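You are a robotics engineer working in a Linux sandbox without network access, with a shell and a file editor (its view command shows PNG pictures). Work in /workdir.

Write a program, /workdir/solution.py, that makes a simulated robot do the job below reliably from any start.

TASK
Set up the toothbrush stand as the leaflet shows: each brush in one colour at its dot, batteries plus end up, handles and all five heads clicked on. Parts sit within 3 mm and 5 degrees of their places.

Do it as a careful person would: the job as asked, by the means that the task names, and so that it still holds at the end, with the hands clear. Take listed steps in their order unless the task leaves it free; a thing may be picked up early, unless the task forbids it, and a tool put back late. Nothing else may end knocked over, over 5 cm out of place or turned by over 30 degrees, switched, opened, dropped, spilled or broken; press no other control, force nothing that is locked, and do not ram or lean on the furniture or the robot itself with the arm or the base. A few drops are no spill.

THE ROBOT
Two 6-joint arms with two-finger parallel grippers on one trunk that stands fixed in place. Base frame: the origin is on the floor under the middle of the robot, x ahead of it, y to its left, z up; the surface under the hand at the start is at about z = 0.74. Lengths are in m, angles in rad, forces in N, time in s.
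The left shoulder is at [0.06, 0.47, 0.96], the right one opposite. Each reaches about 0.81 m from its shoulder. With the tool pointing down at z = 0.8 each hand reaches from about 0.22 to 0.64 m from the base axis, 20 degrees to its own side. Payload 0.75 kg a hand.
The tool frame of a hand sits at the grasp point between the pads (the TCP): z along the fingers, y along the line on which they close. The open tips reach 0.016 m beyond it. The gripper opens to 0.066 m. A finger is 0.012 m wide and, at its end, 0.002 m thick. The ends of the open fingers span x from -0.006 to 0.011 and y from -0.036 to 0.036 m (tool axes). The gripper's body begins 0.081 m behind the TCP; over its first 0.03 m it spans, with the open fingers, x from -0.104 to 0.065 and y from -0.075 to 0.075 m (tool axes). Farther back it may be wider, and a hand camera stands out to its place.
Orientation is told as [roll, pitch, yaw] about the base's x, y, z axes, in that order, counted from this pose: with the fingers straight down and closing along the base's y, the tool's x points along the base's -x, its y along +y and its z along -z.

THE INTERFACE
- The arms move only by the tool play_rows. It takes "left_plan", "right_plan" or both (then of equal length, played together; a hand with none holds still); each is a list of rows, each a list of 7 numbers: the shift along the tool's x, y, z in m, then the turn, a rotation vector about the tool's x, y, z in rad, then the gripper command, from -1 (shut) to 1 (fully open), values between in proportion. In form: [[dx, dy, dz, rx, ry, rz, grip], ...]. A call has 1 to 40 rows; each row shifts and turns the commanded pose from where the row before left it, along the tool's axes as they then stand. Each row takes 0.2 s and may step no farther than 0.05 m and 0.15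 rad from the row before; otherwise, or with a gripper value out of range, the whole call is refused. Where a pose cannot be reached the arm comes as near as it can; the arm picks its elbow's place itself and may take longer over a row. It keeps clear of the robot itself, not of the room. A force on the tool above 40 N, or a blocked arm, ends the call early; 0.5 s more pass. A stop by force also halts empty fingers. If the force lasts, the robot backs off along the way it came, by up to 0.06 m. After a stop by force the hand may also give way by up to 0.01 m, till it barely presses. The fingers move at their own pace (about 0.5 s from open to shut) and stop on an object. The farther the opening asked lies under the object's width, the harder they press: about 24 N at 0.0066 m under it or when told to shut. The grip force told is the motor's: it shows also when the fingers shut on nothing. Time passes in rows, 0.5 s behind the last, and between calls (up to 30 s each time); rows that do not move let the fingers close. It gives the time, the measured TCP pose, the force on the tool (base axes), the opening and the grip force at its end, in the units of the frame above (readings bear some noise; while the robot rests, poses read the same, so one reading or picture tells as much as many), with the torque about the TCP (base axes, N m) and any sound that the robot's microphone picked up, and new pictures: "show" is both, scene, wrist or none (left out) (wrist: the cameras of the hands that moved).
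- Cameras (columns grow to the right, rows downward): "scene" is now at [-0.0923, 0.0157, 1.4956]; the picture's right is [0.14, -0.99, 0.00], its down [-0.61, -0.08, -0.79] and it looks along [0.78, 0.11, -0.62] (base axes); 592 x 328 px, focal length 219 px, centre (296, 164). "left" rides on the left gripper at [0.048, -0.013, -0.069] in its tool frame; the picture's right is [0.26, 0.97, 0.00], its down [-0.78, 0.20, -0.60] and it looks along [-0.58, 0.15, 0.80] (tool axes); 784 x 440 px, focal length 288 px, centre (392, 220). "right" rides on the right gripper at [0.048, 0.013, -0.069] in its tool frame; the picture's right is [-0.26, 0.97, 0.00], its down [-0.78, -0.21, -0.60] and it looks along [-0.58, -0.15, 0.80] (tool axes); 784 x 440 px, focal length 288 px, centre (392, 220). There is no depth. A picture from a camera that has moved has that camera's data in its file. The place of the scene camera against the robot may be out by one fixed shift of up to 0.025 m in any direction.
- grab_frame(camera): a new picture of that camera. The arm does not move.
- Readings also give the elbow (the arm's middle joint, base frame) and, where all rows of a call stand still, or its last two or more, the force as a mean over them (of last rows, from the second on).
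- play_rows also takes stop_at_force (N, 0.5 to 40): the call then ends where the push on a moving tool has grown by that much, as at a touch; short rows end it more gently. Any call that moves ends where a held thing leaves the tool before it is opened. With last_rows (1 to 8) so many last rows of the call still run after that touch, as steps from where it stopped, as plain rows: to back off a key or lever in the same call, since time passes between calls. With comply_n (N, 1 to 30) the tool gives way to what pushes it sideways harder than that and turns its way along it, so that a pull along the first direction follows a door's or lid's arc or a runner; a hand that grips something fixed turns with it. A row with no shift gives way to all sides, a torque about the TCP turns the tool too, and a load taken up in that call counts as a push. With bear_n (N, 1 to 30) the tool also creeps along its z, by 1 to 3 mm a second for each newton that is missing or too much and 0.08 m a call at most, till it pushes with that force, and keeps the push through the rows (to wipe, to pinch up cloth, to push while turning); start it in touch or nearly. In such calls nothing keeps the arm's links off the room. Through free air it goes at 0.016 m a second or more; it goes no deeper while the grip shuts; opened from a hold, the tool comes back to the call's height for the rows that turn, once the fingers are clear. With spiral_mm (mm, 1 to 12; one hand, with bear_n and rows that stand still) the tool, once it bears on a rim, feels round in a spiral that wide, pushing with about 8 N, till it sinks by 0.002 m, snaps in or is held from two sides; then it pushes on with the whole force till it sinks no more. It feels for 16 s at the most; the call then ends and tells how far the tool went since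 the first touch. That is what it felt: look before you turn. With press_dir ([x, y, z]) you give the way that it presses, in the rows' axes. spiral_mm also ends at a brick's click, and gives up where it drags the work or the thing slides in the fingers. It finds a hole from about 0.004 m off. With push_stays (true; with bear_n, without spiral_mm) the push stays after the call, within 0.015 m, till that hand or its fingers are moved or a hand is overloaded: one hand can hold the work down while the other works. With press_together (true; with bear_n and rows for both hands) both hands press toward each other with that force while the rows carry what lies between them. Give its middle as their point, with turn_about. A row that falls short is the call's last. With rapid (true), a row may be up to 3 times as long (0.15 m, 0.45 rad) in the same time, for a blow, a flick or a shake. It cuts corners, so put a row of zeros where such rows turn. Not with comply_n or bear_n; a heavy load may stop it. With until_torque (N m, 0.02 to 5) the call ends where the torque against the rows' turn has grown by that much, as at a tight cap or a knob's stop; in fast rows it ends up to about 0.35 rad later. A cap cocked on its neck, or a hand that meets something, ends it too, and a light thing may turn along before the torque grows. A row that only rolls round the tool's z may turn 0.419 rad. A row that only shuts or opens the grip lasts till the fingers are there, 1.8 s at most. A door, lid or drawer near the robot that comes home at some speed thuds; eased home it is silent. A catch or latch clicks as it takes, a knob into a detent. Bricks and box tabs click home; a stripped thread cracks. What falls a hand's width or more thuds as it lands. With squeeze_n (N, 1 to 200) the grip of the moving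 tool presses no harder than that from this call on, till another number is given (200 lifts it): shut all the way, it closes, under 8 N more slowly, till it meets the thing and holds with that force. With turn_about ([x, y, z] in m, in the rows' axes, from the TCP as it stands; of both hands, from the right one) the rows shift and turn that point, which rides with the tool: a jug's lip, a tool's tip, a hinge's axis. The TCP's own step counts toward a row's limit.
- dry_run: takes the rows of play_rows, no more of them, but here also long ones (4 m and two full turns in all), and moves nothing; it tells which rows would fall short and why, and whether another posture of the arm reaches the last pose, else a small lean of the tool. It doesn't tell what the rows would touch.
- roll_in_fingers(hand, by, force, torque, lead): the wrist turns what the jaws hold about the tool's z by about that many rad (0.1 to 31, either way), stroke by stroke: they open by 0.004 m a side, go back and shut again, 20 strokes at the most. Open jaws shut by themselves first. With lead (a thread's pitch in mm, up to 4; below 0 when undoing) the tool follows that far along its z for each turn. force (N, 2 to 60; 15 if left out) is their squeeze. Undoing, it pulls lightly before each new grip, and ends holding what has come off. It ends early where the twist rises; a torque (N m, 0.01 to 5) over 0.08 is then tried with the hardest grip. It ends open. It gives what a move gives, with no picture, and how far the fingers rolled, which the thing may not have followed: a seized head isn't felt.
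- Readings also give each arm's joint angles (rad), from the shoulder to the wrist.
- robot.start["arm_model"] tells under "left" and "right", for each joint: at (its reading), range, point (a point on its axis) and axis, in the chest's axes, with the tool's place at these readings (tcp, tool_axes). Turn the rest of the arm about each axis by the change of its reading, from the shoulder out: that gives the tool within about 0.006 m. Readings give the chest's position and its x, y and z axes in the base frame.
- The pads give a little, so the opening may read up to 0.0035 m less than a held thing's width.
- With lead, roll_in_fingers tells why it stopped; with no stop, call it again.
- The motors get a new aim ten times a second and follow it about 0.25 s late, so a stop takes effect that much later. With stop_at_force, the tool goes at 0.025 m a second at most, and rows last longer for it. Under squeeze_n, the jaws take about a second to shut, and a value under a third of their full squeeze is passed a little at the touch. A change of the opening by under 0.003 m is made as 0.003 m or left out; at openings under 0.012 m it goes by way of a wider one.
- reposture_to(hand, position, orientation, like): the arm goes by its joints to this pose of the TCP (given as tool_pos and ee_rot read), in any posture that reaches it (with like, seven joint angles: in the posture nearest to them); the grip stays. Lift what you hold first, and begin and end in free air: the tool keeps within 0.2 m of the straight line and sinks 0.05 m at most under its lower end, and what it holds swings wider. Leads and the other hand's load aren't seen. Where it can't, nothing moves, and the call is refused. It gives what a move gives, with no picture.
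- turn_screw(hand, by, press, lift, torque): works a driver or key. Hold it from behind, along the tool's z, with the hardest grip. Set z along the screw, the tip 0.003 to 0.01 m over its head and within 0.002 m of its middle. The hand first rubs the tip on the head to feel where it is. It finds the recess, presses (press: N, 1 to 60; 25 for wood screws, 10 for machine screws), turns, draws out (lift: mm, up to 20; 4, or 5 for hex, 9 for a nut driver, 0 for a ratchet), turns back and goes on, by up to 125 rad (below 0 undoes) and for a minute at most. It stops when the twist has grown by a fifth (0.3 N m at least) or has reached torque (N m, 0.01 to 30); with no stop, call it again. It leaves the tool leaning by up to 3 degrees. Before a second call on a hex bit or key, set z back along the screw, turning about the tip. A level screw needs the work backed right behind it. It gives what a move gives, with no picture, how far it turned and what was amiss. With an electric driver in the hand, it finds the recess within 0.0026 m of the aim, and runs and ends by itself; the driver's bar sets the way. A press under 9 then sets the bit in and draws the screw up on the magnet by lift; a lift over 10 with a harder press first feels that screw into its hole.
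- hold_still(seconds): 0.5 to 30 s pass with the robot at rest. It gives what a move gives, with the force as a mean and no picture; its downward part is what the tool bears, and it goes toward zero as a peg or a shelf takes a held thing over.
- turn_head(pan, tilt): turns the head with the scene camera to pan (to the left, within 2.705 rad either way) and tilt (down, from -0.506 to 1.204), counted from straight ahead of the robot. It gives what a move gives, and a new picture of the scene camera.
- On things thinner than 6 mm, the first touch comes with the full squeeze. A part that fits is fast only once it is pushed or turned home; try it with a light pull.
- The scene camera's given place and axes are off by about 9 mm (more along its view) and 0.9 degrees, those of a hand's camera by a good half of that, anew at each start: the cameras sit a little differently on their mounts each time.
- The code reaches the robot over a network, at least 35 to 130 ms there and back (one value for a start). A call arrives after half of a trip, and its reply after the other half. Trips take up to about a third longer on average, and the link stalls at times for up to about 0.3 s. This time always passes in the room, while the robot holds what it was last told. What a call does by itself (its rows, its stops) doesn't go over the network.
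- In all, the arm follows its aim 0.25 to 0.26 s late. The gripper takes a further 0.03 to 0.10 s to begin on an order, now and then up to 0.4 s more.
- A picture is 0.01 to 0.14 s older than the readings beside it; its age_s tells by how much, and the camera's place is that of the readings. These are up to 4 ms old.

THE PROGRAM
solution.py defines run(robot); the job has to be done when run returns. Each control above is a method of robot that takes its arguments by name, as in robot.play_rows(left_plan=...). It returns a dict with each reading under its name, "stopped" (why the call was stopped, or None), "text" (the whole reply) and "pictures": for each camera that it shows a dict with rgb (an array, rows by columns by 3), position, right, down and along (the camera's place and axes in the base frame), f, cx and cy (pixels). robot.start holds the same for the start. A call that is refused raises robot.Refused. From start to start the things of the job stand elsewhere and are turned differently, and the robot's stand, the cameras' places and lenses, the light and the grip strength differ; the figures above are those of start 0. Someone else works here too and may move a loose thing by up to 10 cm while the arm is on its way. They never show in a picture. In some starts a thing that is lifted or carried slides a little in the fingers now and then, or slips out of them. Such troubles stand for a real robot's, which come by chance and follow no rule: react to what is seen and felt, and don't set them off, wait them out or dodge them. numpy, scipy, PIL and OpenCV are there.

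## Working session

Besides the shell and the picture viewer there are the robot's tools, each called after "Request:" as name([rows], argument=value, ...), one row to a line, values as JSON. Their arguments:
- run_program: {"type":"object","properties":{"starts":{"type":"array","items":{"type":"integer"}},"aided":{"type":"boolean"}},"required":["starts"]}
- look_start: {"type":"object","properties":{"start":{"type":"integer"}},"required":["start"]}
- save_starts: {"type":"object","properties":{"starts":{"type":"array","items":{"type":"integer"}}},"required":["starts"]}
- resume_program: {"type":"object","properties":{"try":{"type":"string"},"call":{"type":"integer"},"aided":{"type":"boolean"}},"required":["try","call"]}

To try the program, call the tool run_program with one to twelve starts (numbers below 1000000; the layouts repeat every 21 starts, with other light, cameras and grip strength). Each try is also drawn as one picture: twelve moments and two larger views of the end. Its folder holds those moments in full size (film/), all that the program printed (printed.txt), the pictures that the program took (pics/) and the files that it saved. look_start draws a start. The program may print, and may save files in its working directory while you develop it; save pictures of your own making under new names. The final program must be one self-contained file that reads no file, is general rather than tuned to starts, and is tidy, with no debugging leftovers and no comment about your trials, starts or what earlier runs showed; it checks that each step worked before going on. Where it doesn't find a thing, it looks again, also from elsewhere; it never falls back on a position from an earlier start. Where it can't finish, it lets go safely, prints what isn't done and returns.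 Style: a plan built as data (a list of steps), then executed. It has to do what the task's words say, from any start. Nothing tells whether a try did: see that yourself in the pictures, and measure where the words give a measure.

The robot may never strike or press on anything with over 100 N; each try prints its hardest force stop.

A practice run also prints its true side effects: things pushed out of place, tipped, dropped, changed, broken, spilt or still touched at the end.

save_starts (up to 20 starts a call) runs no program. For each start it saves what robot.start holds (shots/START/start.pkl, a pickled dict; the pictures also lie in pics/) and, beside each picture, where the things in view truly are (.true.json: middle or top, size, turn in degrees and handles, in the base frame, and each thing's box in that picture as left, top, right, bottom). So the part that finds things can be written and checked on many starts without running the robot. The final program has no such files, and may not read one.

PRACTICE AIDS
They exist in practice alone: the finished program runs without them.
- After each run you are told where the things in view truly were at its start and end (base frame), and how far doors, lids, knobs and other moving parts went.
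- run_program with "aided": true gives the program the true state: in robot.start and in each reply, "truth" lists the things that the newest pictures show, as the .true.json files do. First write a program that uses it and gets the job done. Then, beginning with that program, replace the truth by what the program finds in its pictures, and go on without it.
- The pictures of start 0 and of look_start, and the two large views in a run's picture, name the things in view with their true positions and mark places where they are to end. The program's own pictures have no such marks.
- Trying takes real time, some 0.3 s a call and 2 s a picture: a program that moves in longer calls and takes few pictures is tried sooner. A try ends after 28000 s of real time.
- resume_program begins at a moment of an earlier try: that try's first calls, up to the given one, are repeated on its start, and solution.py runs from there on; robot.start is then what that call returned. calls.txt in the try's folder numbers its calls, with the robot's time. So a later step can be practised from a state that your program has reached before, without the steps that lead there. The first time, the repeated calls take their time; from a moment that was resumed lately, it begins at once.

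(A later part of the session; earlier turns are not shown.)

Request:
run_program(starts=[13,11,0,2], aided=true)

```text
start 13: the program ran to its end; ended at 2236 s after 1401 calls; force stops 0; side effects: none; picture: runs/019_start13/film.png
truly, at the start (base frame, m): toothbrush stand middle [0.522, 0.109, 0.759], turned -4.0 degrees; blue battery case middle [0.718, 0.239, 0.762], turned -1.0 degrees; battery middle [0.595, 0.25, 0.765], turned 149.0 degrees; blue marker ring middle [0.601, -0.221, 0.764], turned 120.0 degrees; pink battery case middle [0.666, 0.416, 0.762], turned -49.0 degrees; battery middle [0.621, 0.29, 0.765], turned -92.0 degrees; pink marker ring middle [0.546, -0.124, 0.764], turned 120.0 degrees; green battery case middle [0.419, 0.287, 0.762], turned 165.0 degrees; battery middle [0.301, 0.266, 0.765], turned 74.0 degrees; green marker ring middle [0.573, -0.172, 0.764], turned 120.0 degrees; dust hood middle [0.467, -0.419, 0.782], turned -17.0 degrees; rinsing cup middle [0.365, -0.101, 0.781], turned -29.0 degrees; toothpaste tube middle [0.436, -0.18, 0.801], turned 66.0 degrees; blue brush handle middle [0.589, 0.393, 0.8], turned -92.0 degrees; pink brush handle middle [0.592, 0.505, 0.8], turned -92.0 degrees; green brush handle middle [0.591, 0.449, 0.8], turned -92.0 degrees
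truly, at the end (base frame, m): toothbrush stand middle [0.437, 0.063, 0.759], turned 0.0 degrees; dust hood middle [0.509, 0.063, 0.804], turned -1.0 degrees; rinsing cup middle [0.583, 0.063, 0.801], turned 6.0 degrees; toothpaste tube middle [0.279, 0.062, 0.817], turned 2.0 degrees; blue brush handle middle [0.337, 0.063, 0.84], turned 0.0 degrees; pink brush handle middle [0.392, 0.063, 0.84], turned -1.0 degrees; brush head middle [0.392, 0.061, 0.912], turned 2.0 degrees; brush head middle [0.337, 0.061, 0.912], turned 7.0 degrees; handle board middle [0.528, 0.451, 0.749], turned -91.0 degrees
up cup cup [('left', 0.1, 24, 56)] call 1329 t2107 cpu266
  [1331]pre cup m0.97/0.97 n118 [-0.5  0.3  1.3] [ 0.3  0.1 -0.2]
  [1336]pre cup m0.86/0.86 n142 [-3.7 -1.9 -1.3] [ 0.3  0.  -0.4]
 at [ 0.73 -4.26  1.52]
  [1338]pre cup m0.83/0.83 n148 [-3.1 -1.8 -0.1] [0.3 0.  0. ]
 at [-0.77 -3.15  0.12]
  [1340]pre cup m0.84/0.84 n147 [-2.2 -1.3  0.3] [0.2 0.  0. ]
 at [-0.21 -3.09  0.63]
TROUBLE Trouble('the fingers did not get round the cup') 1341
STEP cup cup cup [('left', 0.1, 24, 56)] call 1345 t2138 cpu267
  [1347]pre cup m0.90/0.90 n117 [-0.2  0.5 -0.5] [ 0.3  0.1 -0. ]
  [1353]pre cup m0.85/0.85 n144 [-1.9 -1.1  0. ] [ 0.2  0.  -0.1]
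 at [-0.13 -2.41 -0.05]
  [1355]pre cup m0.84/0.84 n147 [-2.5 -0.9  0.4] [ 0.2  0.  -0.1]
 at [ 0.59 -2.34 -0.15]
  [1358]pre cup m0.81/0.81 n149 [-1.6 -0.9 -0.1] [ 0.3 -0.  -0. ]
 at [-0.6  -2.53 -0.46]
TROUBLE Trouble('the fingers did not get round the cup') 1359
STEP cup cup cup [('left', 0.1, 24, 56)] call 1363 t2174 cpu269
  [1365]pre cup m0.90/0.90 n118 [-0.   0.1  1.6] [ 0.2  0.  -0.3]
  [1370]pre cup m0.85/0.85 n147 [-2.1 -0.7 -0.9] [ 0.3  0.  -0.1]
 at [-0.46 -2.43  0.37]
  [1372]pre cup m0.86/0.86 n146 [-1.6 -0.9 -0.6] [ 0.2  0.  -0. ]
 at [-0.28 -1.78  0.6 ]
 grip [ 0.7  0.1 -0.1  4.3 -1.3  0.8] 54.7 8.4
 lift [2.5, -5.1, -2.1] [ 0.5   0.26 -3.33]
  [1376]held cup m0.84/0.84 n127 [ 0.3 -0.2 -0.4] [ 0.2  0.1 -0.2]
  [1380]held cup m0.57/0.57 n127 [-0.1 -0.   0.1] [-0.1 -0.2  0.1]
  [1380]stand stand m1.00/1.00 n27 [ 0.4  0.3 -0.7] [0. 0. 0.]
 miss [  1.54   0.39 -20.26] [-0.2 -0.1 -0. ]
  [1385]held cup m0.63/0.63 n125 [ 0.1 -0.1 -0.1] [ 0.1  0.2 -0.1]
  [1385]stand stand m1.00/1.00 n27 [ 0.2  0.5 -0.7] [ 0.  0. -0.]
 miss [  0.9   -0.5  -10.48] [-0.2 -0.3  0. ]
   9:6.3(-2) [-0.  -0.1]   8:6.5(-1) [ 0.1 -0. ]   0N:6.0(1) [1.  0.5]    4N:-0.3(4) [-1.1  0.5] 
  [1390]held cup m0.59/0.59 n124 [-0.4 -0.  -0. ] [ 0.  -0.2 -0. ]
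  [1390]stand stand m0.97/0.97 n26 [ 0.3  0.3 -0.8] [0. 0. 0.]
 miss [ 1.45 -0.86 -0.08] [-0.2 -0.2 -0. ]
   4N:0.4(6) [ 0.5 -0.6] 
  [1393]held cup m0.64/0.64 n125 [ 1.7  0.3 -1.2] [-0.2  1.6  0.2]
  [1393]stand stand m0.97/0.97 n30 [ 0.7  0.2 -0.6] [ 0.  0. -0.]
 miss [ 1.68 -0.82 -0.99] [-0.9 -1.5  0. ]
  [1396]stand stand m0.98/0.98 n30 [ 0.5  0.4 -0.7] [ 0.  0. -0.]
  [1396]base cup m0.75/0.75 n105 [-1.7  0.9  1.4] [0.3 0.4 0. ]
TRUE rinsing cup [-0. -0.  1.] yaw 6.0 tilt 0 stand [0.437, 0.063] 0.0
Not done: hood at the hood socket: the hood is not where it was
END call 1401 t2236 cpu271

start 11: the program ran to its end; ended at 2034 s after 1173 calls; force stops 44, the hardest at 62 N; side effects: none; picture: runs/019_start11/film.png
truly, at the start (base frame, m): toothbrush stand middle [0.408, -0.005, 0.759], turned -128.0 degrees; blue battery case middle [0.426, 0.327, 0.762], turned 10.0 degrees; battery middle [0.59, 0.171, 0.765], turned -175.0 degrees; blue marker ring middle [0.393, -0.358, 0.764], turned 90.0 degrees; pink battery case middle [0.654, 0.172, 0.762], turned 133.0 degrees; battery middle [0.653, 0.064, 0.765], turned 36.0 degrees; pink marker ring middle [0.393, -0.246, 0.764], turned 90.0 degrees; green battery case middle [0.421, 0.283, 0.762], turned -91.0 degrees; battery middle [0.716, 0.217, 0.765], turned 52.0 degrees; green marker ring middle [0.393, -0.302, 0.764], turned 90.0 degrees; dust hood middle [0.587, -0.286, 0.782], turned 108.0 degrees; rinsing cup middle [0.638, 0.004, 0.781], turned 95.0 degrees; toothpaste tube middle [0.66, -0.21, 0.801], turned -22.0 degrees; blue brush handle middle [0.633, 0.282, 0.8], turned -73.0 degrees; pink brush handle middle [0.601, 0.39, 0.8], turned -73.0 degrees; green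 brush handle middle [0.617, 0.336, 0.8], turned -73.0 degrees
truly, at the end (base frame, m): toothbrush stand middle [0.406, -0.004, 0.759], turned -129.0 degrees; blue battery case middle [0.469, 0.074, 0.772], turned -127.0 degrees; blue marker ring middle [0.465, -0.335, 0.764], turned 92.0 degrees; pink battery case middle [0.434, 0.031, 0.772], turned 173.0 degrees; battery middle [0.653, 0.064, 0.765], turned 36.0 degrees; pink marker ring middle [0.463, -0.224, 0.764], turned 91.0 degrees; green battery case middle [0.22, -0.054, 0.762], turned -101.0 degrees; green marker ring middle [0.457, -0.275, 0.763], turned 85.0 degrees; dust hood middle [0.362, -0.061, 0.807], turned -128.0 degrees; rinsing cup middle [0.316, -0.119, 0.801], turned 112.0 degrees; toothpaste tube middle [0.503, 0.118, 0.817], turned -132.0 degrees; blue brush handle middle [0.469, 0.074, 0.84], turned -125.0 degrees; pink brush handle middle [0.434, 0.031, 0.84], turned -129.0 degrees; green brush handle middle [0.617, 0.336, 0.8], turned -73.0 degrees; brush head middle [0.517, -0.198, 0.788], turned -89.0 degrees; brush head middle [0.518, -0.238, 0.788], turned -89.0 degrees
 0N:0.2(4) [-1.5 -0.2]    4N:-2.5(8) [-0.1 -0.3]    4N:-2.8(11) [ 0.  -0.3] 
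  [1165]held cup m0.48/0.48 n117 [-0.5 -0.5 -3.4] [ 0.2  1.4 -0.5]
  [1165]stand stand m0.81/0.90 n175 [-1.5  0.4  0.9] [ 0.1 -0.1 -0.6]
 miss [ 0.9   0.37 -1.12] [-0.1 -0.4  0. ]
  [1168]stand stand m0.89/0.94 n212 [-1.2 -0.   0.6] [ 0.  -0.1 -0.7]
  [1168]base cup m0.68/0.68 n97 [-1.1 -0.3  0.2] [-0.2  0.1  0. ]
TRUE rinsing cup [0.  2.4 1. ] yaw -119.0 tilt 0 stand [0.406, -0.004] -129.0
Not done: case at the green socket: the fingers did not get round the green case
Not done: battery at the green socket: its case is not in place
Not done: handle at the green socket: its case is not in place
Not done: ring at the blue socket: the right hand was stopped: stopped in row 6 (right hand): the force on the tool passed its limit at 57 N (the readings are from after the stop); the commanded pose is now the measured one
Not done: ring at the pink socket: the right hand was stopped: stopped in row 5 (right hand): the force on the tool passed its limit at 53 N (the readings are from after the stop); the commanded pose is now the measured one
Not done: ring at the green socket: the right hand was stopped: stopped in row 5 (right hand): the force on the tool passed its limit at 58 N (the readings are from after the stop); the commanded pose is now the measured one
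Not done: head at the blue socket: the right hand was stopped: stopped in row 6 (right hand): the force on the tool passed its limit at 52 N (the readings are from after the stop); the commanded pose is now the measured one
Not done: head at the pink socket: the right hand was stopped: stopped in row 7 (right hand): the force on the tool passed its limit at 48 N (the readings are from after the stop); the commanded pose is now the measured one
Not done: head at the green socket: the right hand was stopped: stopped in row 6 (right hand): the force on the tool passed its limit at 51 N (the readings are from after the stop); the commanded pose is now the measured one
Not done: head at the hood socket: the right hand was stopped: stopped in row 7 (right hand): the force on the tool passed its limit at 48 N (the readings are from after the stop); the commanded pose is now the measured one
Not done: head at the hood socket: the right hand was stopped: stopped in row 6 (right hand): the force on the tool passed its limit at 41 N (the readings are from after the stop); the commanded pose is now the measured one
END call 1173 t2034 cpu196

start 0: the simulator could not run this start; take another

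start 2: the program ran to its end; ended at 1967 s after 1059 calls; force stops 54, the hardest at 117 N; side effects: none; picture: runs/019_start2/film.png
truly, at the start (base frame, m): toothbrush stand middle [0.533, 0.236, 0.759], turned -91.0 degrees; blue battery case middle [0.7, 0.397, 0.762], turned 162.0 degrees; battery middle [0.487, 0.656, 0.765], turned 27.0 degrees; blue marker ring middle [0.392, -0.198, 0.764], turned 93.0 degrees; pink battery case middle [0.416, 0.373, 0.762], turned 43.0 degrees; battery middle [0.666, 0.232, 0.765], turned -161.0 degrees; pink marker ring middle [0.386, -0.086, 0.764], turned 93.0 degrees; battery middle [0.66, 0.186, 0.765], turned -25.0 degrees; green marker ring middle [0.389, -0.142, 0.764], turned 93.0 degrees; dust hood middle [0.569, -0.011, 0.782], turned -142.0 degrees; rinsing cup middle [0.325, 0.229, 0.781], turned -55.0 degrees; toothpaste tube middle [0.47, 0.002, 0.801], turned 95.0 degrees; blue brush handle middle [0.557, 0.473, 0.8], turned -89.0 degrees; pink brush handle middle [0.556, 0.585, 0.8], turned -89.0 degrees; green brush handle middle [0.556, 0.529, 0.8], turned -89.0 degrees; brush head middle [0.439, -0.059, 0.788], turned -87.0 degrees
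truly, at the end (base frame, m): toothbrush stand middle [0.552, 0.12, 0.759], turned -95.0 degrees; pink battery case middle [0.688, -0.08, 0.753], turned 160.0 degrees; green battery case middle [0.559, 0.106, 0.781], turned 25.0 degrees; dust hood middle [0.567, -0.1, 0.782], turned -88.0 degrees; rinsing cup middle [0.217, 0.465, 0.767], turned -35.0 degrees; toothpaste tube middle [0.39, 0.024, 0.751], turned 93.0 degrees; blue brush handle middle [0.562, 0.219, 0.841], turned -92.0 degrees; pink brush handle middle [0.61, 0.136, 0.753], turned 176.0 degrees; green brush handle middle [0.555, -0.015, 0.779], turned 167.0 degrees; brush head middle [0.254, -0.028, 0.788], turned -25.0 degrees; brush head middle [0.277, -0.059, 0.788], turned -95.0 degrees; brush head middle [0.302, -0.09, 0.788], turned -47.0 degrees; brush head middle [0.327, -0.121, 0.788], turned -101.0 degrees; brush head middle [0.351, -0.154, 0.788], turned -80.0 degrees; handle board middle [0.5, 0.529, 0.749], turned -89.0 degrees
opped: stopped in row 7 (left hand): the force on the tool passed its limit at 52 N (the readings are from after the stop); the commanded pose is now the measured one') 938
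Not done: ring at the blue socket: no way to bring the blue ring to its place
Not done: ring at the pink socket: the left hand was stopped: stopped in row 8 (left hand): the force on the tool passed its limit at 53 N (the readings are from after the stop); the commanded pose is now the measured one
Not done: ring at the green socket: the left hand was stopped: stopped in row 30 (left hand): the force on the tool passed its limit at 40 N (the readings are from after the stop); the commanded pose is now the measured one
Not done: head at the blue socket: the left hand was stopped: stopped in row 8 (left hand): the force on the tool passed its limit at 54 N (the readings are from after the stop); the commanded pose is now the measured one
Not done: head at the pink socket: the left hand was stopped: stopped in row 9 (left hand): the force on the tool passed its limit at 52 N (the readings are from after the stop); the commanded pose is now the measured one
Not done: head at the green socket: the left hand was stopped: stopped in row 8 (left hand): the force on the tool passed its limit at 49 N (the readings are from after the stop); the commanded pose is now the measured one
Not done: head at the hood socket: the left hand was stopped: stopped in row 8 (left hand): the force on the tool passed its limit at 53 N (the readings are from after the stop); the commanded pose is now the measured one
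Not done: head at the hood socket: the left hand was stopped: stopped in row 8 (left hand): the force on the tool passed its limit at 50 N (the readings are from after the stop); the commanded pose is now the measured one
Not done: hood at the hood socket: the left hand was stopped: stopped in row 8 (left hand): the force on the tool passed its limit at 52 N (the readings are from after the stop); the commanded pose is now the measured one
Not done: tube at the tube socket: the left hand was stopped: stopped in row 10 (left hand): the force on the tool passed its limit at 57 N (the readings are from after the stop); the commanded pose is now the measured one
Not done: cup at the cup socket: the left hand was stopped: stopped in row 7 (left hand): the force on the tool passed its limit at 52 N (the readings are from after the stop); the commanded pose is now the measured one
END call 1059 t1967 cpu226
```

```bash
cd /workdir; cat /tmp/o1.txt; grep -E "STEP|TRUE|TROUBLE|AGAIN|drag|found|pinch|DOUBT|NOT H|slip|inks" runs/019_start13/printed.txt | cut -c1-170
```

```text
1 yaw 166 drag1 to [  0.4    0.01 196.92] swept [] 72s 
     case/green:L-15@97w26=2.8 hood/hood:R24@80w56=1.5+R40@107w40=0.9 tube/tube:R24@110w28=0.7+L32@-83w28=1.5 105s
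7 yaw 179 drag2 to [  0.39   0.03 205.63] swept [] 113s 
     hood/hood:R40@110w56=3.5+R32@116w40=0.9 tube/tube:R32@-10w28=1.4+L32@-94w28=0.9 150s
9 yaw -146 drag1 to [   0.37    0.07 -149.73] swept [] 78s 
     tube/tube:R16@-0w8=0.0+L16@-150w8=0.1 98s
16 yaw 180 drag1 to [  0.39  -0.03 170.1 ] swept [] 57s 
     hood/hood:R48@110w56=3.4+L48@-100w40=0.9 tube/tube:R32@90w28=2.7 74s
17 yaw 15 drag1 to [ 0.39  0.01 16.26] swept [] 46s 
     hood/hood:R48@70w56=3.7+L40@-74w40=0.9 66s
10 yaw 132 drag2 to [  0.39  -0.08 153.04] swept [] 63s 
     hood/hood:R32@63w40=2.7 86s
12 yaw 176 drag1 to [  0.4  -0.1 173.1] swept [] 62s 
     tube/tube:R40@-0w8=0.7+R40@93w28=1.1 cup/cup:R56@-47w56=2.6 86s
3 yaw -147 drag1 to [   0.36   -0.05 -141.51] swept [] 66s aside pink handle L16@-0w24=0.0 
     case/pink:L48@8w26=3.8 battery/green:L48@-92w14=2.5 tube/tube:R16@-0w8=0.0+L32@-112w28=1.0 85s
2 yaw -91 drag0 to [  0.53   0.24 -91.  ] swept [] 61s 
     case:unknown ring/blue:R0@70w22=2.0+L0@79w22=2.0 head/green:L40@-61w8=3.4 head/hood:R16@-0w12=0.0+L16@49w12=0.2 head/hood:R16@-0w12=0.0+L24@-1w12=0.7 tube/tube:L32@-171w28=2.7 86s
0 yaw -89 drag0 to [  0.58  -0.06 -89.  ] swept [] 22s 
     case/green:L16@-0w26=0.0+R24@41w26=0.9 battery/green:L56@-39w14=3.2 handle/green:L24@40w24=0.1+R24@41w24=0.1 tube/tube:R32@180w8=0.5+L32@-89w8=0.3 37s
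4 yaw -174 drag1 to [   0.39    0.1  -163.82] swept [] 72s 
     tube/tube:R16@-0w8=0.0+L0@-164w8=0.8 99s
5 yaw -176 drag2 to [   0.39   -0.01 -163.33] swept [] 66s 
     tube/tube:R24@110w28=0.7+L40@-83w28=1.4 85s
6 yaw 168 drag1 to [  0.39  -0.05 166.69] swept [] 67s 
     tube/tube:R16@180w8=0.2+R40@87w28=1.1 92s
8 yaw -3 drag1 to [ 0.43  0.07 -5.37] swept [] 49s 
     head/hood:R16@-0w12=0.0+L16@-105w12=1.0 80s
11 yaw -128 drag0 to [   0.41   -0.01 -128.  ] swept [] 7s 
     battery/green:L32@2w14=3.4 tube/tube:R32@-0w8=0.4+L16@-128w8=0.0 28s
14 yaw -93 drag0 to [  0.53   0.04 -93.  ] swept [] 7s 
     ring/blue:R0@140w22=2.0+L8@-33w22=2.1 head/blue:R16@10w12=0.0+L16@-53w12=0.2 41s
15 yaw 119 drag0 to [  0.41   0.13 119.  ] swept [] 63s 
     head/green:R40@69w10=3.3 head/hood:R16@-0w12=0.0+L16@-91w12=0.0 head/hood:R16@-0w12=0.0+L24@-151w12=0.7 hood/hood:R16@90w40=0.0+L24@29w40=1.0 tube/tube:R24@90w28=0.8+R24@59w28=0.7 99s
18 yaw 38 drag1 to [ 0.37 -0.02 26.84] swept [] 60s 
     head/hood:R48@97w12=2.6 79s
19 yaw -89 drag0 to [  0.48   0.11 -89.  ] swept [] 49s 
     ring/blue:R0@70w22=2.0+L0@-149w22=2.0 ring/pink:R56@41w22=3.2 head/blue:R16@150w12=0.0+L16@-39w12=0.2 83s
drag 0.5 [ 0.43  0.06 -1.12] [((-17.5, 0), 6)] []
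   8:17.8(2) [-6.7 -6.5] pinch 0.047 [-6.74 -6.54 17.79]
TROUBLE Trouble('the fingers missed the stand') 107
drag 0.5 [ 0.43  0.06 -1.09] [((-17.5, 0), 6)] []
   8:2.6(1) [-1.5  2.8]   4:1.4(2) [-1.5  2.6]   0:0.4(2) [1.2 0.9] pinch 0.0311 [-0.09 -1.01  0.3 ]
 dragged 0.0307 [ 1.21  0.78  3.13 -0.69  1.68 23.44] [7.6, 3.8, 2.9]
 found [0.43 0.07] 0.4689543568452278
drag -0.2 [0.43 0.07 0.47] [] []
STEP case blue blue case [('left', 1.5, 40, 26)] call 157 t317 cpu145
  [200]slip blue case m0.44/0.44 n95 [ 0.2  0.5 -0.4] [-0.8 -1.9  0.6]
TRUE blue battery case [ 0. -1.  0.] yaw -5.0 tilt 0 stand [0.437, 0.063] 0.0
STEP case pink pink case [('left', 1.1, 16, 26)] call 204 t394 cpu147
TROUBLE Lost('the pink case is not where it was') 207
STEP case pink pink case [('left', 1.0, 32, 26)] call 217 t419 cpu149
  [247]slip pink case m0.46/0.46 n85 [-1.4 -0.5  1.2] [ 0.5 -3.  -0.2]
TRUE pink battery case [0. 0. 0.] yaw -47.0 tilt 0 stand [0.437, 0.063] 0.0
STEP case green green case [('left', 0.5, 8, 26)] call 251 t468 cpu151
  [284]slip green case m0.63/0.63 n77 [-5.9  1.9  0.2] [-3.1 -9.6 -0.5]
TRUE green battery case [0. 0. 0.] yaw 159.0 tilt 0 stand [0.437, 0.063] 0.0
STEP battery blue battery [('left', 0.8, 8, 14)] call 288 t520 cpu154
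  [325]slip battery m0.24/0.31 n94 [-0.4  1.1  0. ] [-1.1 -0.6  0. ]
TRUE battery [ 1.  -1.   0.5] yaw 99.0 tilt 0 stand [0.437, 0.063] 0.0
STEP battery pink battery [('left', 0.8, 8, 14)] call 329 t579 cpu157
  [358]slip battery m0.27/0.46 n90 [-0.4  0.2 -1.2] [-0.6 -1.5  0.1]
TRUE battery [ 1.  -1.   0.5] yaw -104.0 tilt 0 stand [0.437, 0.063] 0.0
STEP battery green battery [('left', 0.8, 8, 14)] call 362 t625 cpu160
  [403]slip battery m0.26/0.44 n81 [-4.7  1.   1.8] [-0.7 -4.1 -0.1]
TRUE battery [ 0.  -1.   0.5] yaw 145.0 tilt 0 stand [0.437, 0.063] 0.0
STEP handle blue blue handle [('left', 0.0, 16, 24)] call 410 t697 cpu164
TRUE blue brush handle [ 0.  0. -0.] yaw 0.0 tilt 0 stand [0.437, 0.063] 0.0
STEP handle pink pink handle [('left', 0.0, 16, 24)] call 446 t753 cpu168
TRUE pink brush handle [ 0.  0. -0.] yaw -1.0 tilt 0 stand [0.437, 0.063] 0.0
STEP handle green green handle [('left', 0.0, 16, 24)] call 484 t812 cpu172
  [513]slip green handle m0.63/0.70 n190 [-2.   2.  -0.4] [-1.9 -1.9  0.5]
AGAIN
  [547]slip green handle m0.65/0.70 n192 [-5.4 -1.9 -1.5] [ 1.9 -5.  -0.2]
TRUE green brush handle [ 0.  0. -0.] yaw 1.0 tilt 0 stand [0.437, 0.063] 0.0
STEP ring blue blue ring [('right', 0.2, 16, 22)] call 551 t912 cpu178
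TRUE blue marker ring [ 0. -1.  0.] yaw 103.0 tilt 0 stand [0.437, 0.063] 0.0
STEP ring pink pink ring [('right', 0.3, 24, 22)] call 588 t967 cpu182
TRUE pink marker ring [ 0. -1.  0.] yaw 179.0 tilt 0 stand [0.437, 0.063] 0.0
STEP ring green green ring [('right', 0.5, 32, 22)] call 622 t1014 cpu186
NOT HOME
TRUE green marker ring [ 0. -1.  0.] yaw 78.0 tilt 0 stand [0.437, 0.063] 0.0
STEP head blue head [('right', 0.6, 32, 12)] call 662 t1067 cpu193
TRUE brush head [ 0.  -0.4  0. ] yaw 7.0 tilt 1 stand [0.437, 0.063] 0.0
STEP head pink head [('right', 0.7, 40, 12)] call 699 t1130 cpu199
TRUE brush head [ 0.  -0.4  0. ] yaw 2.0 tilt 0 stand [0.437, 0.063] 0.0
STEP head green head [('right', 0.7, 40, 12)] call 736 t1189 cpu204
TRUE brush head [0.  0.6 0. ] yaw 2.0 tilt 0 stand [0.437, 0.063] 0.0
STEP head hood head [('right', 3.3, 48, 12)] call 776 t1249 cpu208
TRUE brush head [ 0.5 -0.4  0. ] yaw 1.0 tilt 0 stand [0.437, 0.063] 0.0
STEP head hood head [('right', 1.0, 40, 12)] call 813 t1307 cpu210
TRUE brush head [-0.5 -1.4  0. ] yaw -4.0 tilt 2 stand [0.437, 0.063] 0.0
STEP hood hood hood [('right', 1.3, 48, 40)] call 850 t1364 cpu212
DOUBT
TROUBLE Lost('the hood is not where it was') 897
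STEP hood hood hood [('left', 1.2, 48, 40)] call 907 t1460 cpu219
DOUBT
TROUBLE Lost('the hood is not where it was') 955
STEP hood hood hood [('left', 0.9, 48, 40)] call 965 t1546 cpu226
   59:68.6(7) [ 2.2 -1.3]AGAIN
   59:68.6(8) [ 1.8 -1.3]AGAIN
   59:68.0(8) [ 1.8 -1.2]AGAIN
  [1015]slip hood m0.81/0.81 n67 [-0.7 -1.2 -3.9] [-0.3  2.9 -2.6]
AGAIN
  [1025]slip hood m0.48/0.48 n76 [-0.6  0.2  0.5] [-0.7 -0.3 -1.1]
DOUBT
TROUBLE Lost('the hood is not where it was') 1052
STEP hood hood hood [('left', 1.2, 48, 40)] call 1062 t1696 cpu235
DOUBT
TROUBLE Lost('the hood is not where it was') 1110
STEP hood hood hood [('left', 1.0, 48, 40)] call 1120 t1780 cpu243
DOUBT
TROUBLE Lost('the hood is not where it was') 1163
STEP hood hood hood [('left', 0.9, 48, 40)] call 1173 t1858 cpu250
DOUBT
TROUBLE Lost('the hood is not where it was') 1229
 inks [0.045, np.float32(0.009821622)]
STEP tube tube tube [('right', 0.0, 16, 8)] call 1238 t1955 cpu258
  [1261]slip tube m0.39/0.38 n192 [-5.7 -1.7  3.1] [ 0.9 -3.4  0.2]
  [1266]slip tube m0.35/0.26 n168 [ 1.8  1.7 17.4] [-2.8  4.6 -2.1]
  [1271]slip tube m0.30/0.25 n170 [-0.6  3.  13.5] [-2.8  2.9  1. ]
NOT HOME
DOUBT
TRUE toothpaste tube [-0.5 -1.   3. ] yaw 2.0 tilt 0 stand [0.437, 0.063] 0.0
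STEP cup cup cup [('left', 0.1, 24, 56)] call 1310 t2068 cpu264
TROUBLE Trouble('the fingers did not get round the cup') 1325
STEP cup cup cup [('left', 0.1, 24, 56)] call 1329 t2107 cpu266
TROUBLE Trouble('the fingers did not get round the cup') 1341
STEP cup cup cup [('left', 0.1, 24, 56)] call 1345 t2138 cpu267
TROUBLE Trouble('the fingers did not get round the cup') 1359
STEP cup cup cup [('left', 0.1, 24, 56)] call 1363 t2174 cpu269
TRUE rinsing cup [-0. -0.  1.] yaw 6.0 tilt 0 stand [0.437, 0.063] 0.0
```

View /workdir/runs/019_start13/film.png

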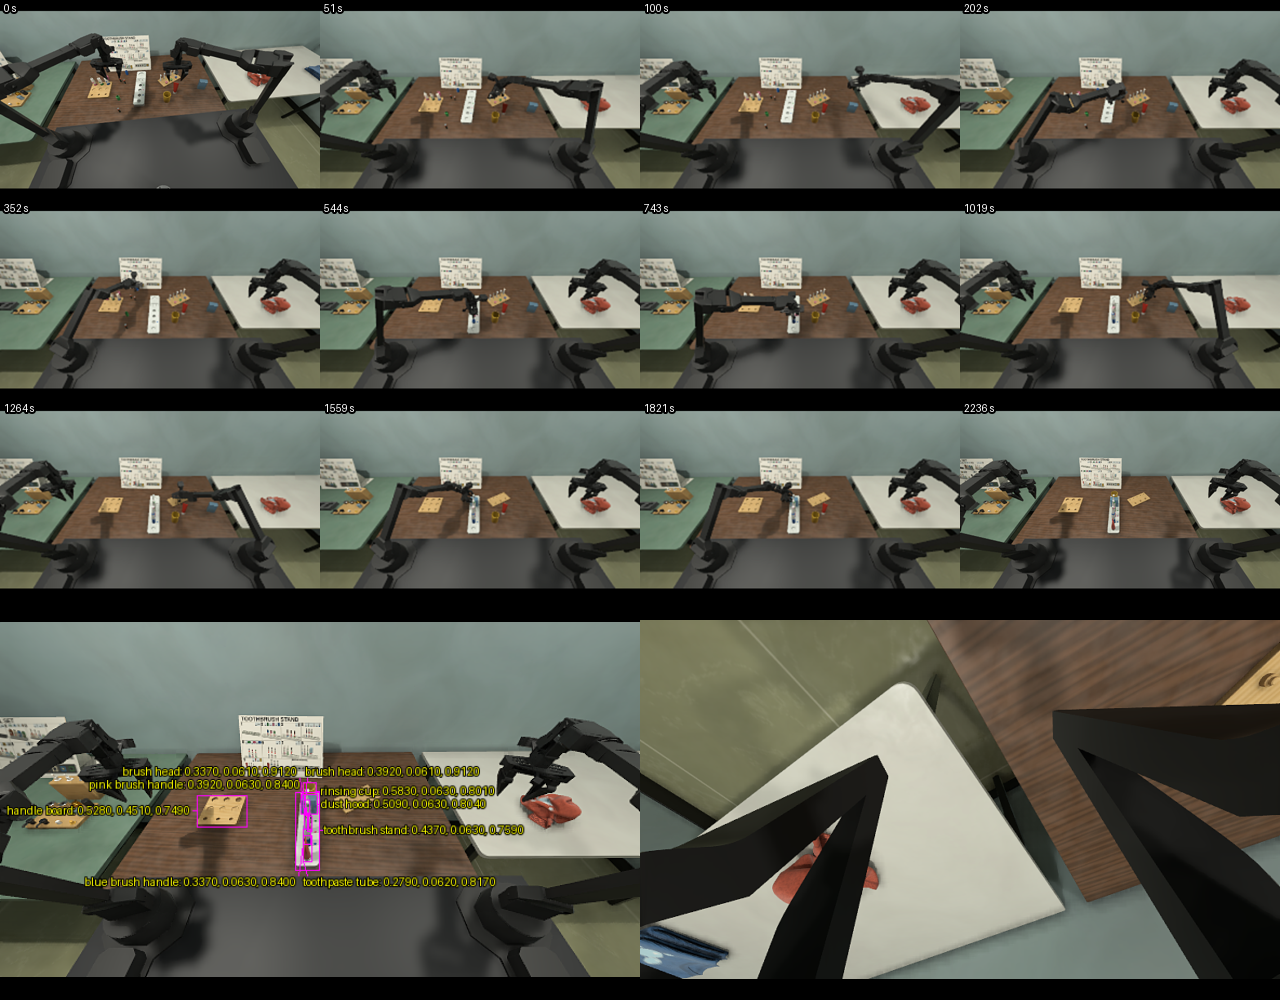

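```bash
cd /workdir/runs; for r in 017_* 018_* 019_*; do echo $r $(ls $r/pics | grep -c png) pics; ls -l --time-style=full-iso $r | awk '{print "   ",$7,$9,$5}' | cut -c1-13,23-; ls -lt --time-style=full-iso $r/pics | sed -n '2p;$p' | awk '{print "   ",$7,$9}'; done; head -5 019_start13/calls.txt; tail -3 019_start13/calls.txt | cut -c1-200
```

```text
017_start11 110 pics
      
    00:00:00. calls.txt 7539
    23:16:16. film 4096
    00:00:00. film.png 1355151
    23:16:06. log.pkl 114390729
    23:16:00. pics 12288
    23:16:06. printed.txt 2435
    23:08:43. solution.py 98433
    00:00:00.000000000 000_left.json
    00:00:00.000000000 385_left.png
017_start13 130 pics
      
    00:00:00. calls.txt 12950
    23:27:01. film 4096
    00:00:00. film.png 1272715
    23:26:44. log.pkl 136244619
    23:26:42. pics 12288
    23:26:44. printed.txt 16590
    23:08:42. solution.py 98433
    00:00:00.000000000 000_left.json
    00:00:00.000000000 636_right.png
018_start11 117 pics
      
    00:00:00. calls.txt 11013
    23:53:11. film 4096
    00:00:00. film.png 1350312
    23:52:51. log.pkl 122410284
    23:52:45. pics 12288
    23:52:51. printed.txt 19608
    23:40:33. solution.py 108135
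    00:00:00.000000000 000_left.json
    00:00:00.000000000 549_left.png
018_start13 210 pics
      
    00:00:00. calls.txt 21005
    00:11:30. film 4096
    00:00:00. film.png 1235088
    00:11:00. log.pkl 220647132
    00:10:35. pics 20480
    00:11:00. printed.txt 37222
    23:40:33. solution.py 108135
    00:00:00.000000000 000_left.json
    00:00:00.000000000 987_right.png
019_start0 2447 pics
      
    03:29:34. pics 155648
    03:20:01. printed.txt 60092
    00:27:30. solution.py 115968
    00:00:00.000000000 000_left.json
    00:00:00.000000000 997_right.png
019_start11 284 pics
      
    00:00:00. calls.txt 26753
    00:54:25. film 4096
    00:00:00. film.png 1356545
    00:53:55. log.pkl 298257088
    00:53:50. pics 20480
    00:53:55. printed.txt 41077
    00:27:29. solution.py 115968
    00:00:00.000000000 000_left.json
    00:00:00.000000000 997_right.png
019_start13 339 pics
      
    00:00:00. calls.txt 32233
    01:07:54. film 4096
    00:00:00. film.png 1212953
    01:07:29. log.pkl 356136425
    01:07:24. pics 28672
    01:07:29. printed.txt 59405
    00:27:29. solution.py 115968
    00:00:00.000000000 000_left.json
    00:00:00.000000000 999_left.png
019_start2 220 pics
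      
    00:00:00. calls.txt 23945
    00:56:38. film 4096
    00:00:00. film.png 1258770
    00:56:13. log.pkl 231631040
    00:56:05. pics 20480
    00:56:13. printed.txt 46388
    00:27:30. solution.py 115968
    00:00:00.000000000 000_left.json
    00:00:00.000000000 996_left.png
1 1.9 s reposture_to
2 4.0 s reposture_to
3 5.1 s turn_head
4 8.7 s play_rows
5 9.6 s play_rows
1399 2231.3 s play_rows
1400 2235.3 s play_rows
1401 2236.1 s reposture_to
```

```bash
cd /workdir; for s in 11 2; do grep -E "STEP|TRUE|TROUBLE|AGAIN|drag|found|pinch|DOUBT|NOT H|inks" runs/019_start$s/printed.txt | sed 's/(the readings are.*one//; s/the force on the tool passed its limit//' | cut -c1-150 | awk '!(/TROUBLE Stopped/ && ++n>5)' | head -48; done
```

```text
drag -0.3 [   0.4     0.   -127.29] [] []
STEP case blue blue case [('left', 0.5, 8, 26)] call 103 t148 cpu40
TRUE blue battery case [-0.6 -1.2  0. ] yaw -1.0 tilt 0 stand [0.408, -0.005] -128.0
STEP case pink pink case [('left', 1.0, 24, 26)] call 137 t220 cpu42
TROUBLE Trouble('the fingers did not get round the pink case') 148
STEP case pink pink case [('left', 1.0, 32, 26)] call 152 t246 cpu43
TROUBLE Trouble('the fingers did not get round the pink case') 164
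STEP case pink pink case [('left', 1.0, 32, 26)] call 168 t274 cpu44
TROUBLE Lost('the pink case is not where it was') 175
STEP case pink pink case [('left', 0.9, 24, 26)] call 185 t304 cpu46
TROUBLE Lost('the pink case is not where it was') 197
STEP case pink pink case [('left', 1.0, 32, 26)] call 207 t340 cpu48
TROUBLE Trouble('the fingers did not get round the pink case') 221
STEP case pink pink case [('left', 1.0, 32, 26)] call 225 t372 cpu48
AGAIN
TRUE pink battery case [ 0.8 -0.3  0. ] yaw -64.0 tilt 0 stand [0.408, -0.005] -128.0
STEP case green green case [('left', 0.5, 8, 26)] call 281 t453 cpu51
TROUBLE Trouble('the green case has slid too far in the fingers') 324
STEP case green green case [('right', 0.5, 8, 26)] call 339 t554 cpu54
TROUBLE Lost('the green case is not where it was') 342
TROUBLE Trouble('the green case was not found') 485
STEP case green green case [('right', 0.5, 8, 26)] call 616 t1012 cpu116
TROUBLE Trouble('the fingers did not get round the green case') 637
STEP case green green case [('right', 0.5, 8, 26)] call 641 t1062 cpu117
TROUBLE Stopped("the right hand was stopped: stopped in row 25 (right hand): the arm was blocked (arm near the robot's body); the commanded pose is no
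STEP case green green case [('right', 0.5, 8, 26)] call 646 t1078 cpu118
TROUBLE Trouble('the fingers did not get round the green case') 665
STEP battery blue battery [('left', 0.9, 8, 14)] call 665 t1110 cpu120
TRUE battery [ 0.  -2.   0.5] yaw -5.0 tilt 0 stand [0.408, -0.005] -128.0
STEP battery pink battery [('left', 2.0, 32, 14)] call 718 t1192 cpu123
TRUE battery [ 0.6 -1.7  0.5] yaw 69.0 tilt 0 stand [0.408, -0.005] -128.0
TROUBLE Trouble('its case is not in place') 766
TROUBLE Trouble('its case is not in place') 770
TROUBLE Trouble('its case is not in place') 770
TROUBLE Trouble('its case is not in place') 770
TROUBLE Trouble('its case is not in place') 770
TROUBLE Trouble('its case is not in place') 770
STEP handle blue blue handle [('left', 0.0, 16, 24)] call 773 t1280 cpu126
TRUE blue brush handle [ 0.2 -0.6 -0. ] yaw 2.0 tilt 0 stand [0.408, -0.005] -128.0
STEP handle pink pink handle [('left', 0.0, 16, 24)] call 822 t1359 cpu131
TRUE pink brush handle [ 0.  -0.9 -0. ] yaw 0.0 tilt 0 stand [0.408, -0.005] -128.0
TROUBLE Trouble('its case is not in place') 861
TROUBLE Trouble('its case is not in place') 865
TROUBLE Trouble('its case is not in place') 865
TROUBLE Trouble('its case is not in place') 865
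TROUBLE Trouble('its case is not in place') 865
TROUBLE Trouble('its case is not in place') 865
STEP ring blue blue ring [('right', 0.7, 32, 22)] call 865 t1434 cpu134
drag 1.4 [  0.54   0.24 -90.55] [] []
STEP case blue blue case [('left', 0.8, 24, 26)] call 79 t123 cpu98
TRUE blue battery case [-1.   0.2 -0. ] yaw 166.0 tilt 0 stand [0.533, 0.236] -91.0
STEP case pink pink case [('left', 0.5, 8, 26)] call 111 t200 cpu100
TRUE pink battery case [-1.   0.2 -0. ] yaw 38.0 tilt 0 stand [0.533, 0.236] -91.0
STEP case green green case [('left', 0.6, 8, 26)] call 148 t260 cpu102
TRUE green battery case [ 0.  -0.8 -0. ] yaw 75.0 tilt 0 stand [0.533, 0.236] -91.0
STEP battery blue battery [('left', 0.8, 8, 14)] call 182 t312 cpu104
TRUE battery [-0.   0.3  0.5] yaw 26.0 tilt 0 stand [0.533, 0.236] -91.0
STEP battery pink battery [('left', 1.2, 24, 14)] call 223 t376 cpu106
AGAIN
TRUE battery [ 0.  -0.8  0.5] yaw 11.0 tilt 0 stand [0.533, 0.236] -91.0
STEP battery green battery [('left', 1.3, 32, 14)] call 283 t464 cpu109
TRUE battery [ 0.  -0.8  0.5] yaw 130.0 tilt 0 stand [0.533, 0.236] -91.0
STEP handle blue blue handle [('left', 0.0, 16, 24)] call 337 t546 cpu112
TRUE blue brush handle [-0.   1.3 -0. ] yaw 1.0 tilt 0 stand [0.533, 0.236] -91.0
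STEP handle pink pink handle [('left', 0.0, 16, 24)] call 380 t613 cpu117
TRUE pink brush handle [-0.   0.2 -0. ] yaw -1.0 tilt 0 stand [0.533, 0.236] -91.0
STEP handle green green handle [('left', 0.0, 16, 24)] call 419 t674 cpu121
TRUE green brush handle [-0.   0.2 -0. ] yaw 0.0 tilt 0 stand [0.533, 0.236] -91.0
STEP ring blue blue ring [('right', 2.0, 0, 22), ('left', 2.0, 0, 22)] call 461 t737 cpu126
STEP ring blue blue ring [('left', 0.8, 8, 22)] call 485 t781 cpu128
TROUBLE Trouble('the fingers did not get round the blue ring') 506
STEP ring blue blue ring [('left', 2.3, 0, 22)] call 510 t817 cpu129
NOT HOME
NOT HOME
NOT HOME
AGAIN
   25:28.1(-1) [-0.1  5.1]   20:24.7(9) [0.5 4.3]AGAIN
   25:24.8(8) [-2.9  4.3]   20:24.9(8) [ 1.5 -0.2]AGAIN
   25:39.0(1) [16.  4.]AGAIN
AGAIN
AGAIN
TROUBLE Trouble('the blue ring did not go in') 675
STEP ring blue blue ring [('left', 0.0, 16, 22)] call 691 t1109 cpu139
TROUBLE Lost('the blue ring is not where it was') 694
STEP ring blue blue ring [('left', 2.4, 0, 22)] call 701 t1132 cpu141
TROUBLE Trouble('the fingers did not get round the blue ring') 720
TROUBLE Trouble('no way to bring the blue ring to its place') 724
TROUBLE Trouble('no way to bring the blue ring to its place') 724
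STEP ring pink pink ring [('left', 0.4, 24, 22)] call 724 t1182 cpu146
TROUBLE Stopped('the left hand was stopped: stopped in row 27 (left hand):  at 60 N ') 725
TROUBLE Stopped('the left hand was stopped: stopped in row 8 (left hand):  at 52 N ') 726
TROUBLE Stopped('the left hand was stopped: stopped in row 8 (left hand):  at 51 N ') 727
TROUBLE Stopped('the left hand was stopped: stopped in row 8 (left hand):  at 52 N ') 728
TROUBLE Stopped('the left hand was stopped: stopped in row 8 (left hand):  at 52 N ') 729
STEP ring green green ring [('left', 1.1, 40, 22)] call 730 t1204 cpu146
STEP ring green green ring [('left', 1.1, 40, 22)] call 737 t1225 cpu147
```

```bash
cd /workdir; df -h . | tail -1; du -sh runs; grep -E "STEP|TRUE|TROUBLE|AGAIN|drag|found|pinch|DOUBT|NOT H|inks" runs/019_start0/printed.txt | sed 's/(the readings are.*one//; s/the force on the tool passed its limit//' | cut -c1-150 > /tmp/g.txt; wc -l /tmp/g.txt; head -70 /tmp/g.txt; tail -5 /tmp/g.txt; ls runs/019_start0/pics | head -8; cat runs/019_start0/pics/997_right.json | head -c 600
```

```text
/dev/vda        252G  5.7G   76G   8% /
4.3G	runs
96 /tmp/g.txt
drag 0.7 [  0.58  -0.06 -88.06] [] []
STEP case blue blue case [('left', 1.0, 32, 26)] call 106 t153 cpu58
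TRUE blue battery case [-0.  -0.3 -0. ] yaw -116.0 tilt 0 stand [0.578, -0.061] -89.0
STEP case pink pink case [('right', 1.5, 40, 26)] call 141 t234 cpu60
TRUE pink battery case [-0.  -0.2 -0. ] yaw 116.0 tilt 0 stand [0.578, -0.061] -89.0
STEP case green green case [('left', 0.0, 16, 26), ('right', 0.9, 24, 26)] call 177 t291 cpu63
STEP case green green case [('right', 0.9, 24, 26)] call 203 t336 cpu64
TRUE green battery case [-0.  -0.2 -0. ] yaw 8.0 tilt 0 stand [0.578, -0.061] -89.0
STEP battery blue battery [('left', 1.3, 32, 14)] call 242 t400 cpu67
TRUE battery [-1.  -1.2  0.5] yaw 100.0 tilt 0 stand [0.578, -0.061] -89.0
STEP battery pink battery [('left', 1.9, 40, 14)] call 288 t470 cpu69
DOUBT
TRUE battery [ 7.2  9.7 28.5] yaw -46.0 tilt 39 stand [0.578, -0.061] -89.0
STEP battery green battery [('left', 3.1, 56, 14)] call 344 t556 cpu72
AGAIN
NOT HOME
TROUBLE Trouble('the battery has slid too far in the fingers') 422
STEP battery green battery [('right', 1.2, 24, 14)] call 439 t713 cpu77
TRUE battery [0.  0.7 0.5] yaw -56.0 tilt 0 stand [0.58, -0.064] -88.0
STEP handle blue blue handle [('left', 0.2, 32, 24)] call 481 t785 cpu80
TRUE blue brush handle [-0.   1.5 -0. ] yaw -1.0 tilt 0 stand [0.58, -0.064] -88.0
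STEP handle pink pink handle [('left', 1.9, 48, 24)] call 523 t845 cpu85
   8N:6.5(15) [2.5 1.9]    12N:6.4(20) [2.5 1.6]    16N:6.2(24) [2.6 2.1] AGAIN
AGAIN
   8N:7.1(15) [0. 0.]    12N:7.1(21) [0.4 0.1]    16N:6.8(26) [-0.1  0.1] AGAIN
TRUE pink brush handle [-0.   0.6 -0. ] yaw 1.0 tilt 0 stand [0.58, -0.064] -88.0
STEP handle green green handle [('left', 0.1, 24, 24), ('right', 0.2, 32, 24)] call 637 t1014 cpu94
STEP handle green green handle [('right', 0.2, 32, 24)] call 669 t1072 cpu96
AGAIN
TRUE green brush handle [ 0.   0.7 -0. ] yaw 0.0 tilt 0 stand [0.58, -0.064] -88.0
STEP ring blue blue ring [('right', 1.3, 48, 22)] call 731 t1158 cpu101
   25:28.2(1) [0.2 1.2]   20:24.4(5) [0.7 1.5]   15:24.6(6) [0.9 2. ]AGAIN
   25:24.7(1) [-0.8  0.6]   20:24.7(2) [0.1 1.8]AGAIN
   25:24.4(4) [0.  0.3]   20:24.5(3) [0.2 0.8]AGAIN
   25:25.3(1) [-0.1  0.4]   20:24.5(4) [0.4 0.9]   15:24.6(6) [1.3 1.7]AGAIN
   25:24.5(2) [-0. -1.]   20:24.5(4) [ 2.4 -0.6]AGAIN
   25:28.9(-1) [0.5 1.7]   20:24.8(4) [0.7 1.9]   15:24.4(7) [0.7 3.2]AGAIN
TROUBLE Trouble('the blue ring did not go in') 831
STEP ring blue blue ring [('left', 0.3, 32, 22)] call 846 t1349 cpu106
TROUBLE Lost('the blue ring is not where it was') 849
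STEP ring blue blue ring [('left', 2.5, 32, 22)] call 856 t1370 cpu107
TRUE blue marker ring [-0.   0.5  0. ] yaw -119.0 tilt 0 stand [0.58, -0.064] -88.0
STEP ring pink pink ring [('right', 0.8, 40, 22)] call 893 t1426 cpu110
TROUBLE Lost('the pink ring is not where it was') 904
TROUBLE Trouble('no way to bring the pink ring to its place') 914
TROUBLE Trouble('no way to bring the pink ring to its place') 918
TROUBLE Trouble('no way to bring the pink ring to its place') 918
TROUBLE Trouble('no way to bring the pink ring to its place') 918
TROUBLE Trouble('no way to bring the pink ring to its place') 918
STEP ring green green ring [('right', 0.5, 32, 22)] call 918 t1474 cpu119
AGAIN
   24:22.5(1) [ 0.2 -1.4]   19:22.1(-1) [ 0.1 -0.9]   14:19.9(1) [ 1.1 -0.8]AGAIN
DOUBT
TROUBLE Lost('the green ring is not where it was') 1011
STEP ring green cup [('right', 0.0, 16, 56)] call 1047 t1670 cpu140
TROUBLE Lost('the cup is not where it was') 1050
STEP ring green green ring [('right', 3.1, 24, 22)] call 1060 t1698 cpu141
TROUBLE Lost('the green ring is not where it was') 1063
TROUBLE Trouble('the green ring was not found') 1292
TROUBLE Trouble('the green ring was not found') 1693
TROUBLE Trouble('no way to bring the green ring to its place') 2079
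STEP head blue head [('right', 1.2, 48, 12)] call 2079 t3314 cpu374
DOUBT
TROUBLE Lost('the head is not where it was') 2129
TROUBLE Trouble('the head was not found') 2356
STEP head blue head [('right', 1.3, 48, 12)] call 2360 t3828 cpu490
NOT HOME
NOT HOME
NOT HOME
DOUBT
TROUBLE Trouble('the head was not found') 6027
TROUBLE Trouble('the head was not found') 6422
TROUBLE Trouble('the head was not found') 6814
TROUBLE Trouble('the head was not found') 7215
TROUBLE Trouble('the head was not found') 7604
000_left.json
000_left.png
000_right.json
000_right.png
000_scene.json
000_scene.png
003_scene.json
003_scene.png
{"position": [0.5308, -0.1405, 0.9498], "right": [-0.7097, 0.6818, 0.1777], "down": [0.4045, 0.1879, 0.895], "along": [0.5769, 0.7071, -0.4091], "f": 287.8, "cx": 392.0, "cy": 220.0, "age_s": 0.089}
```

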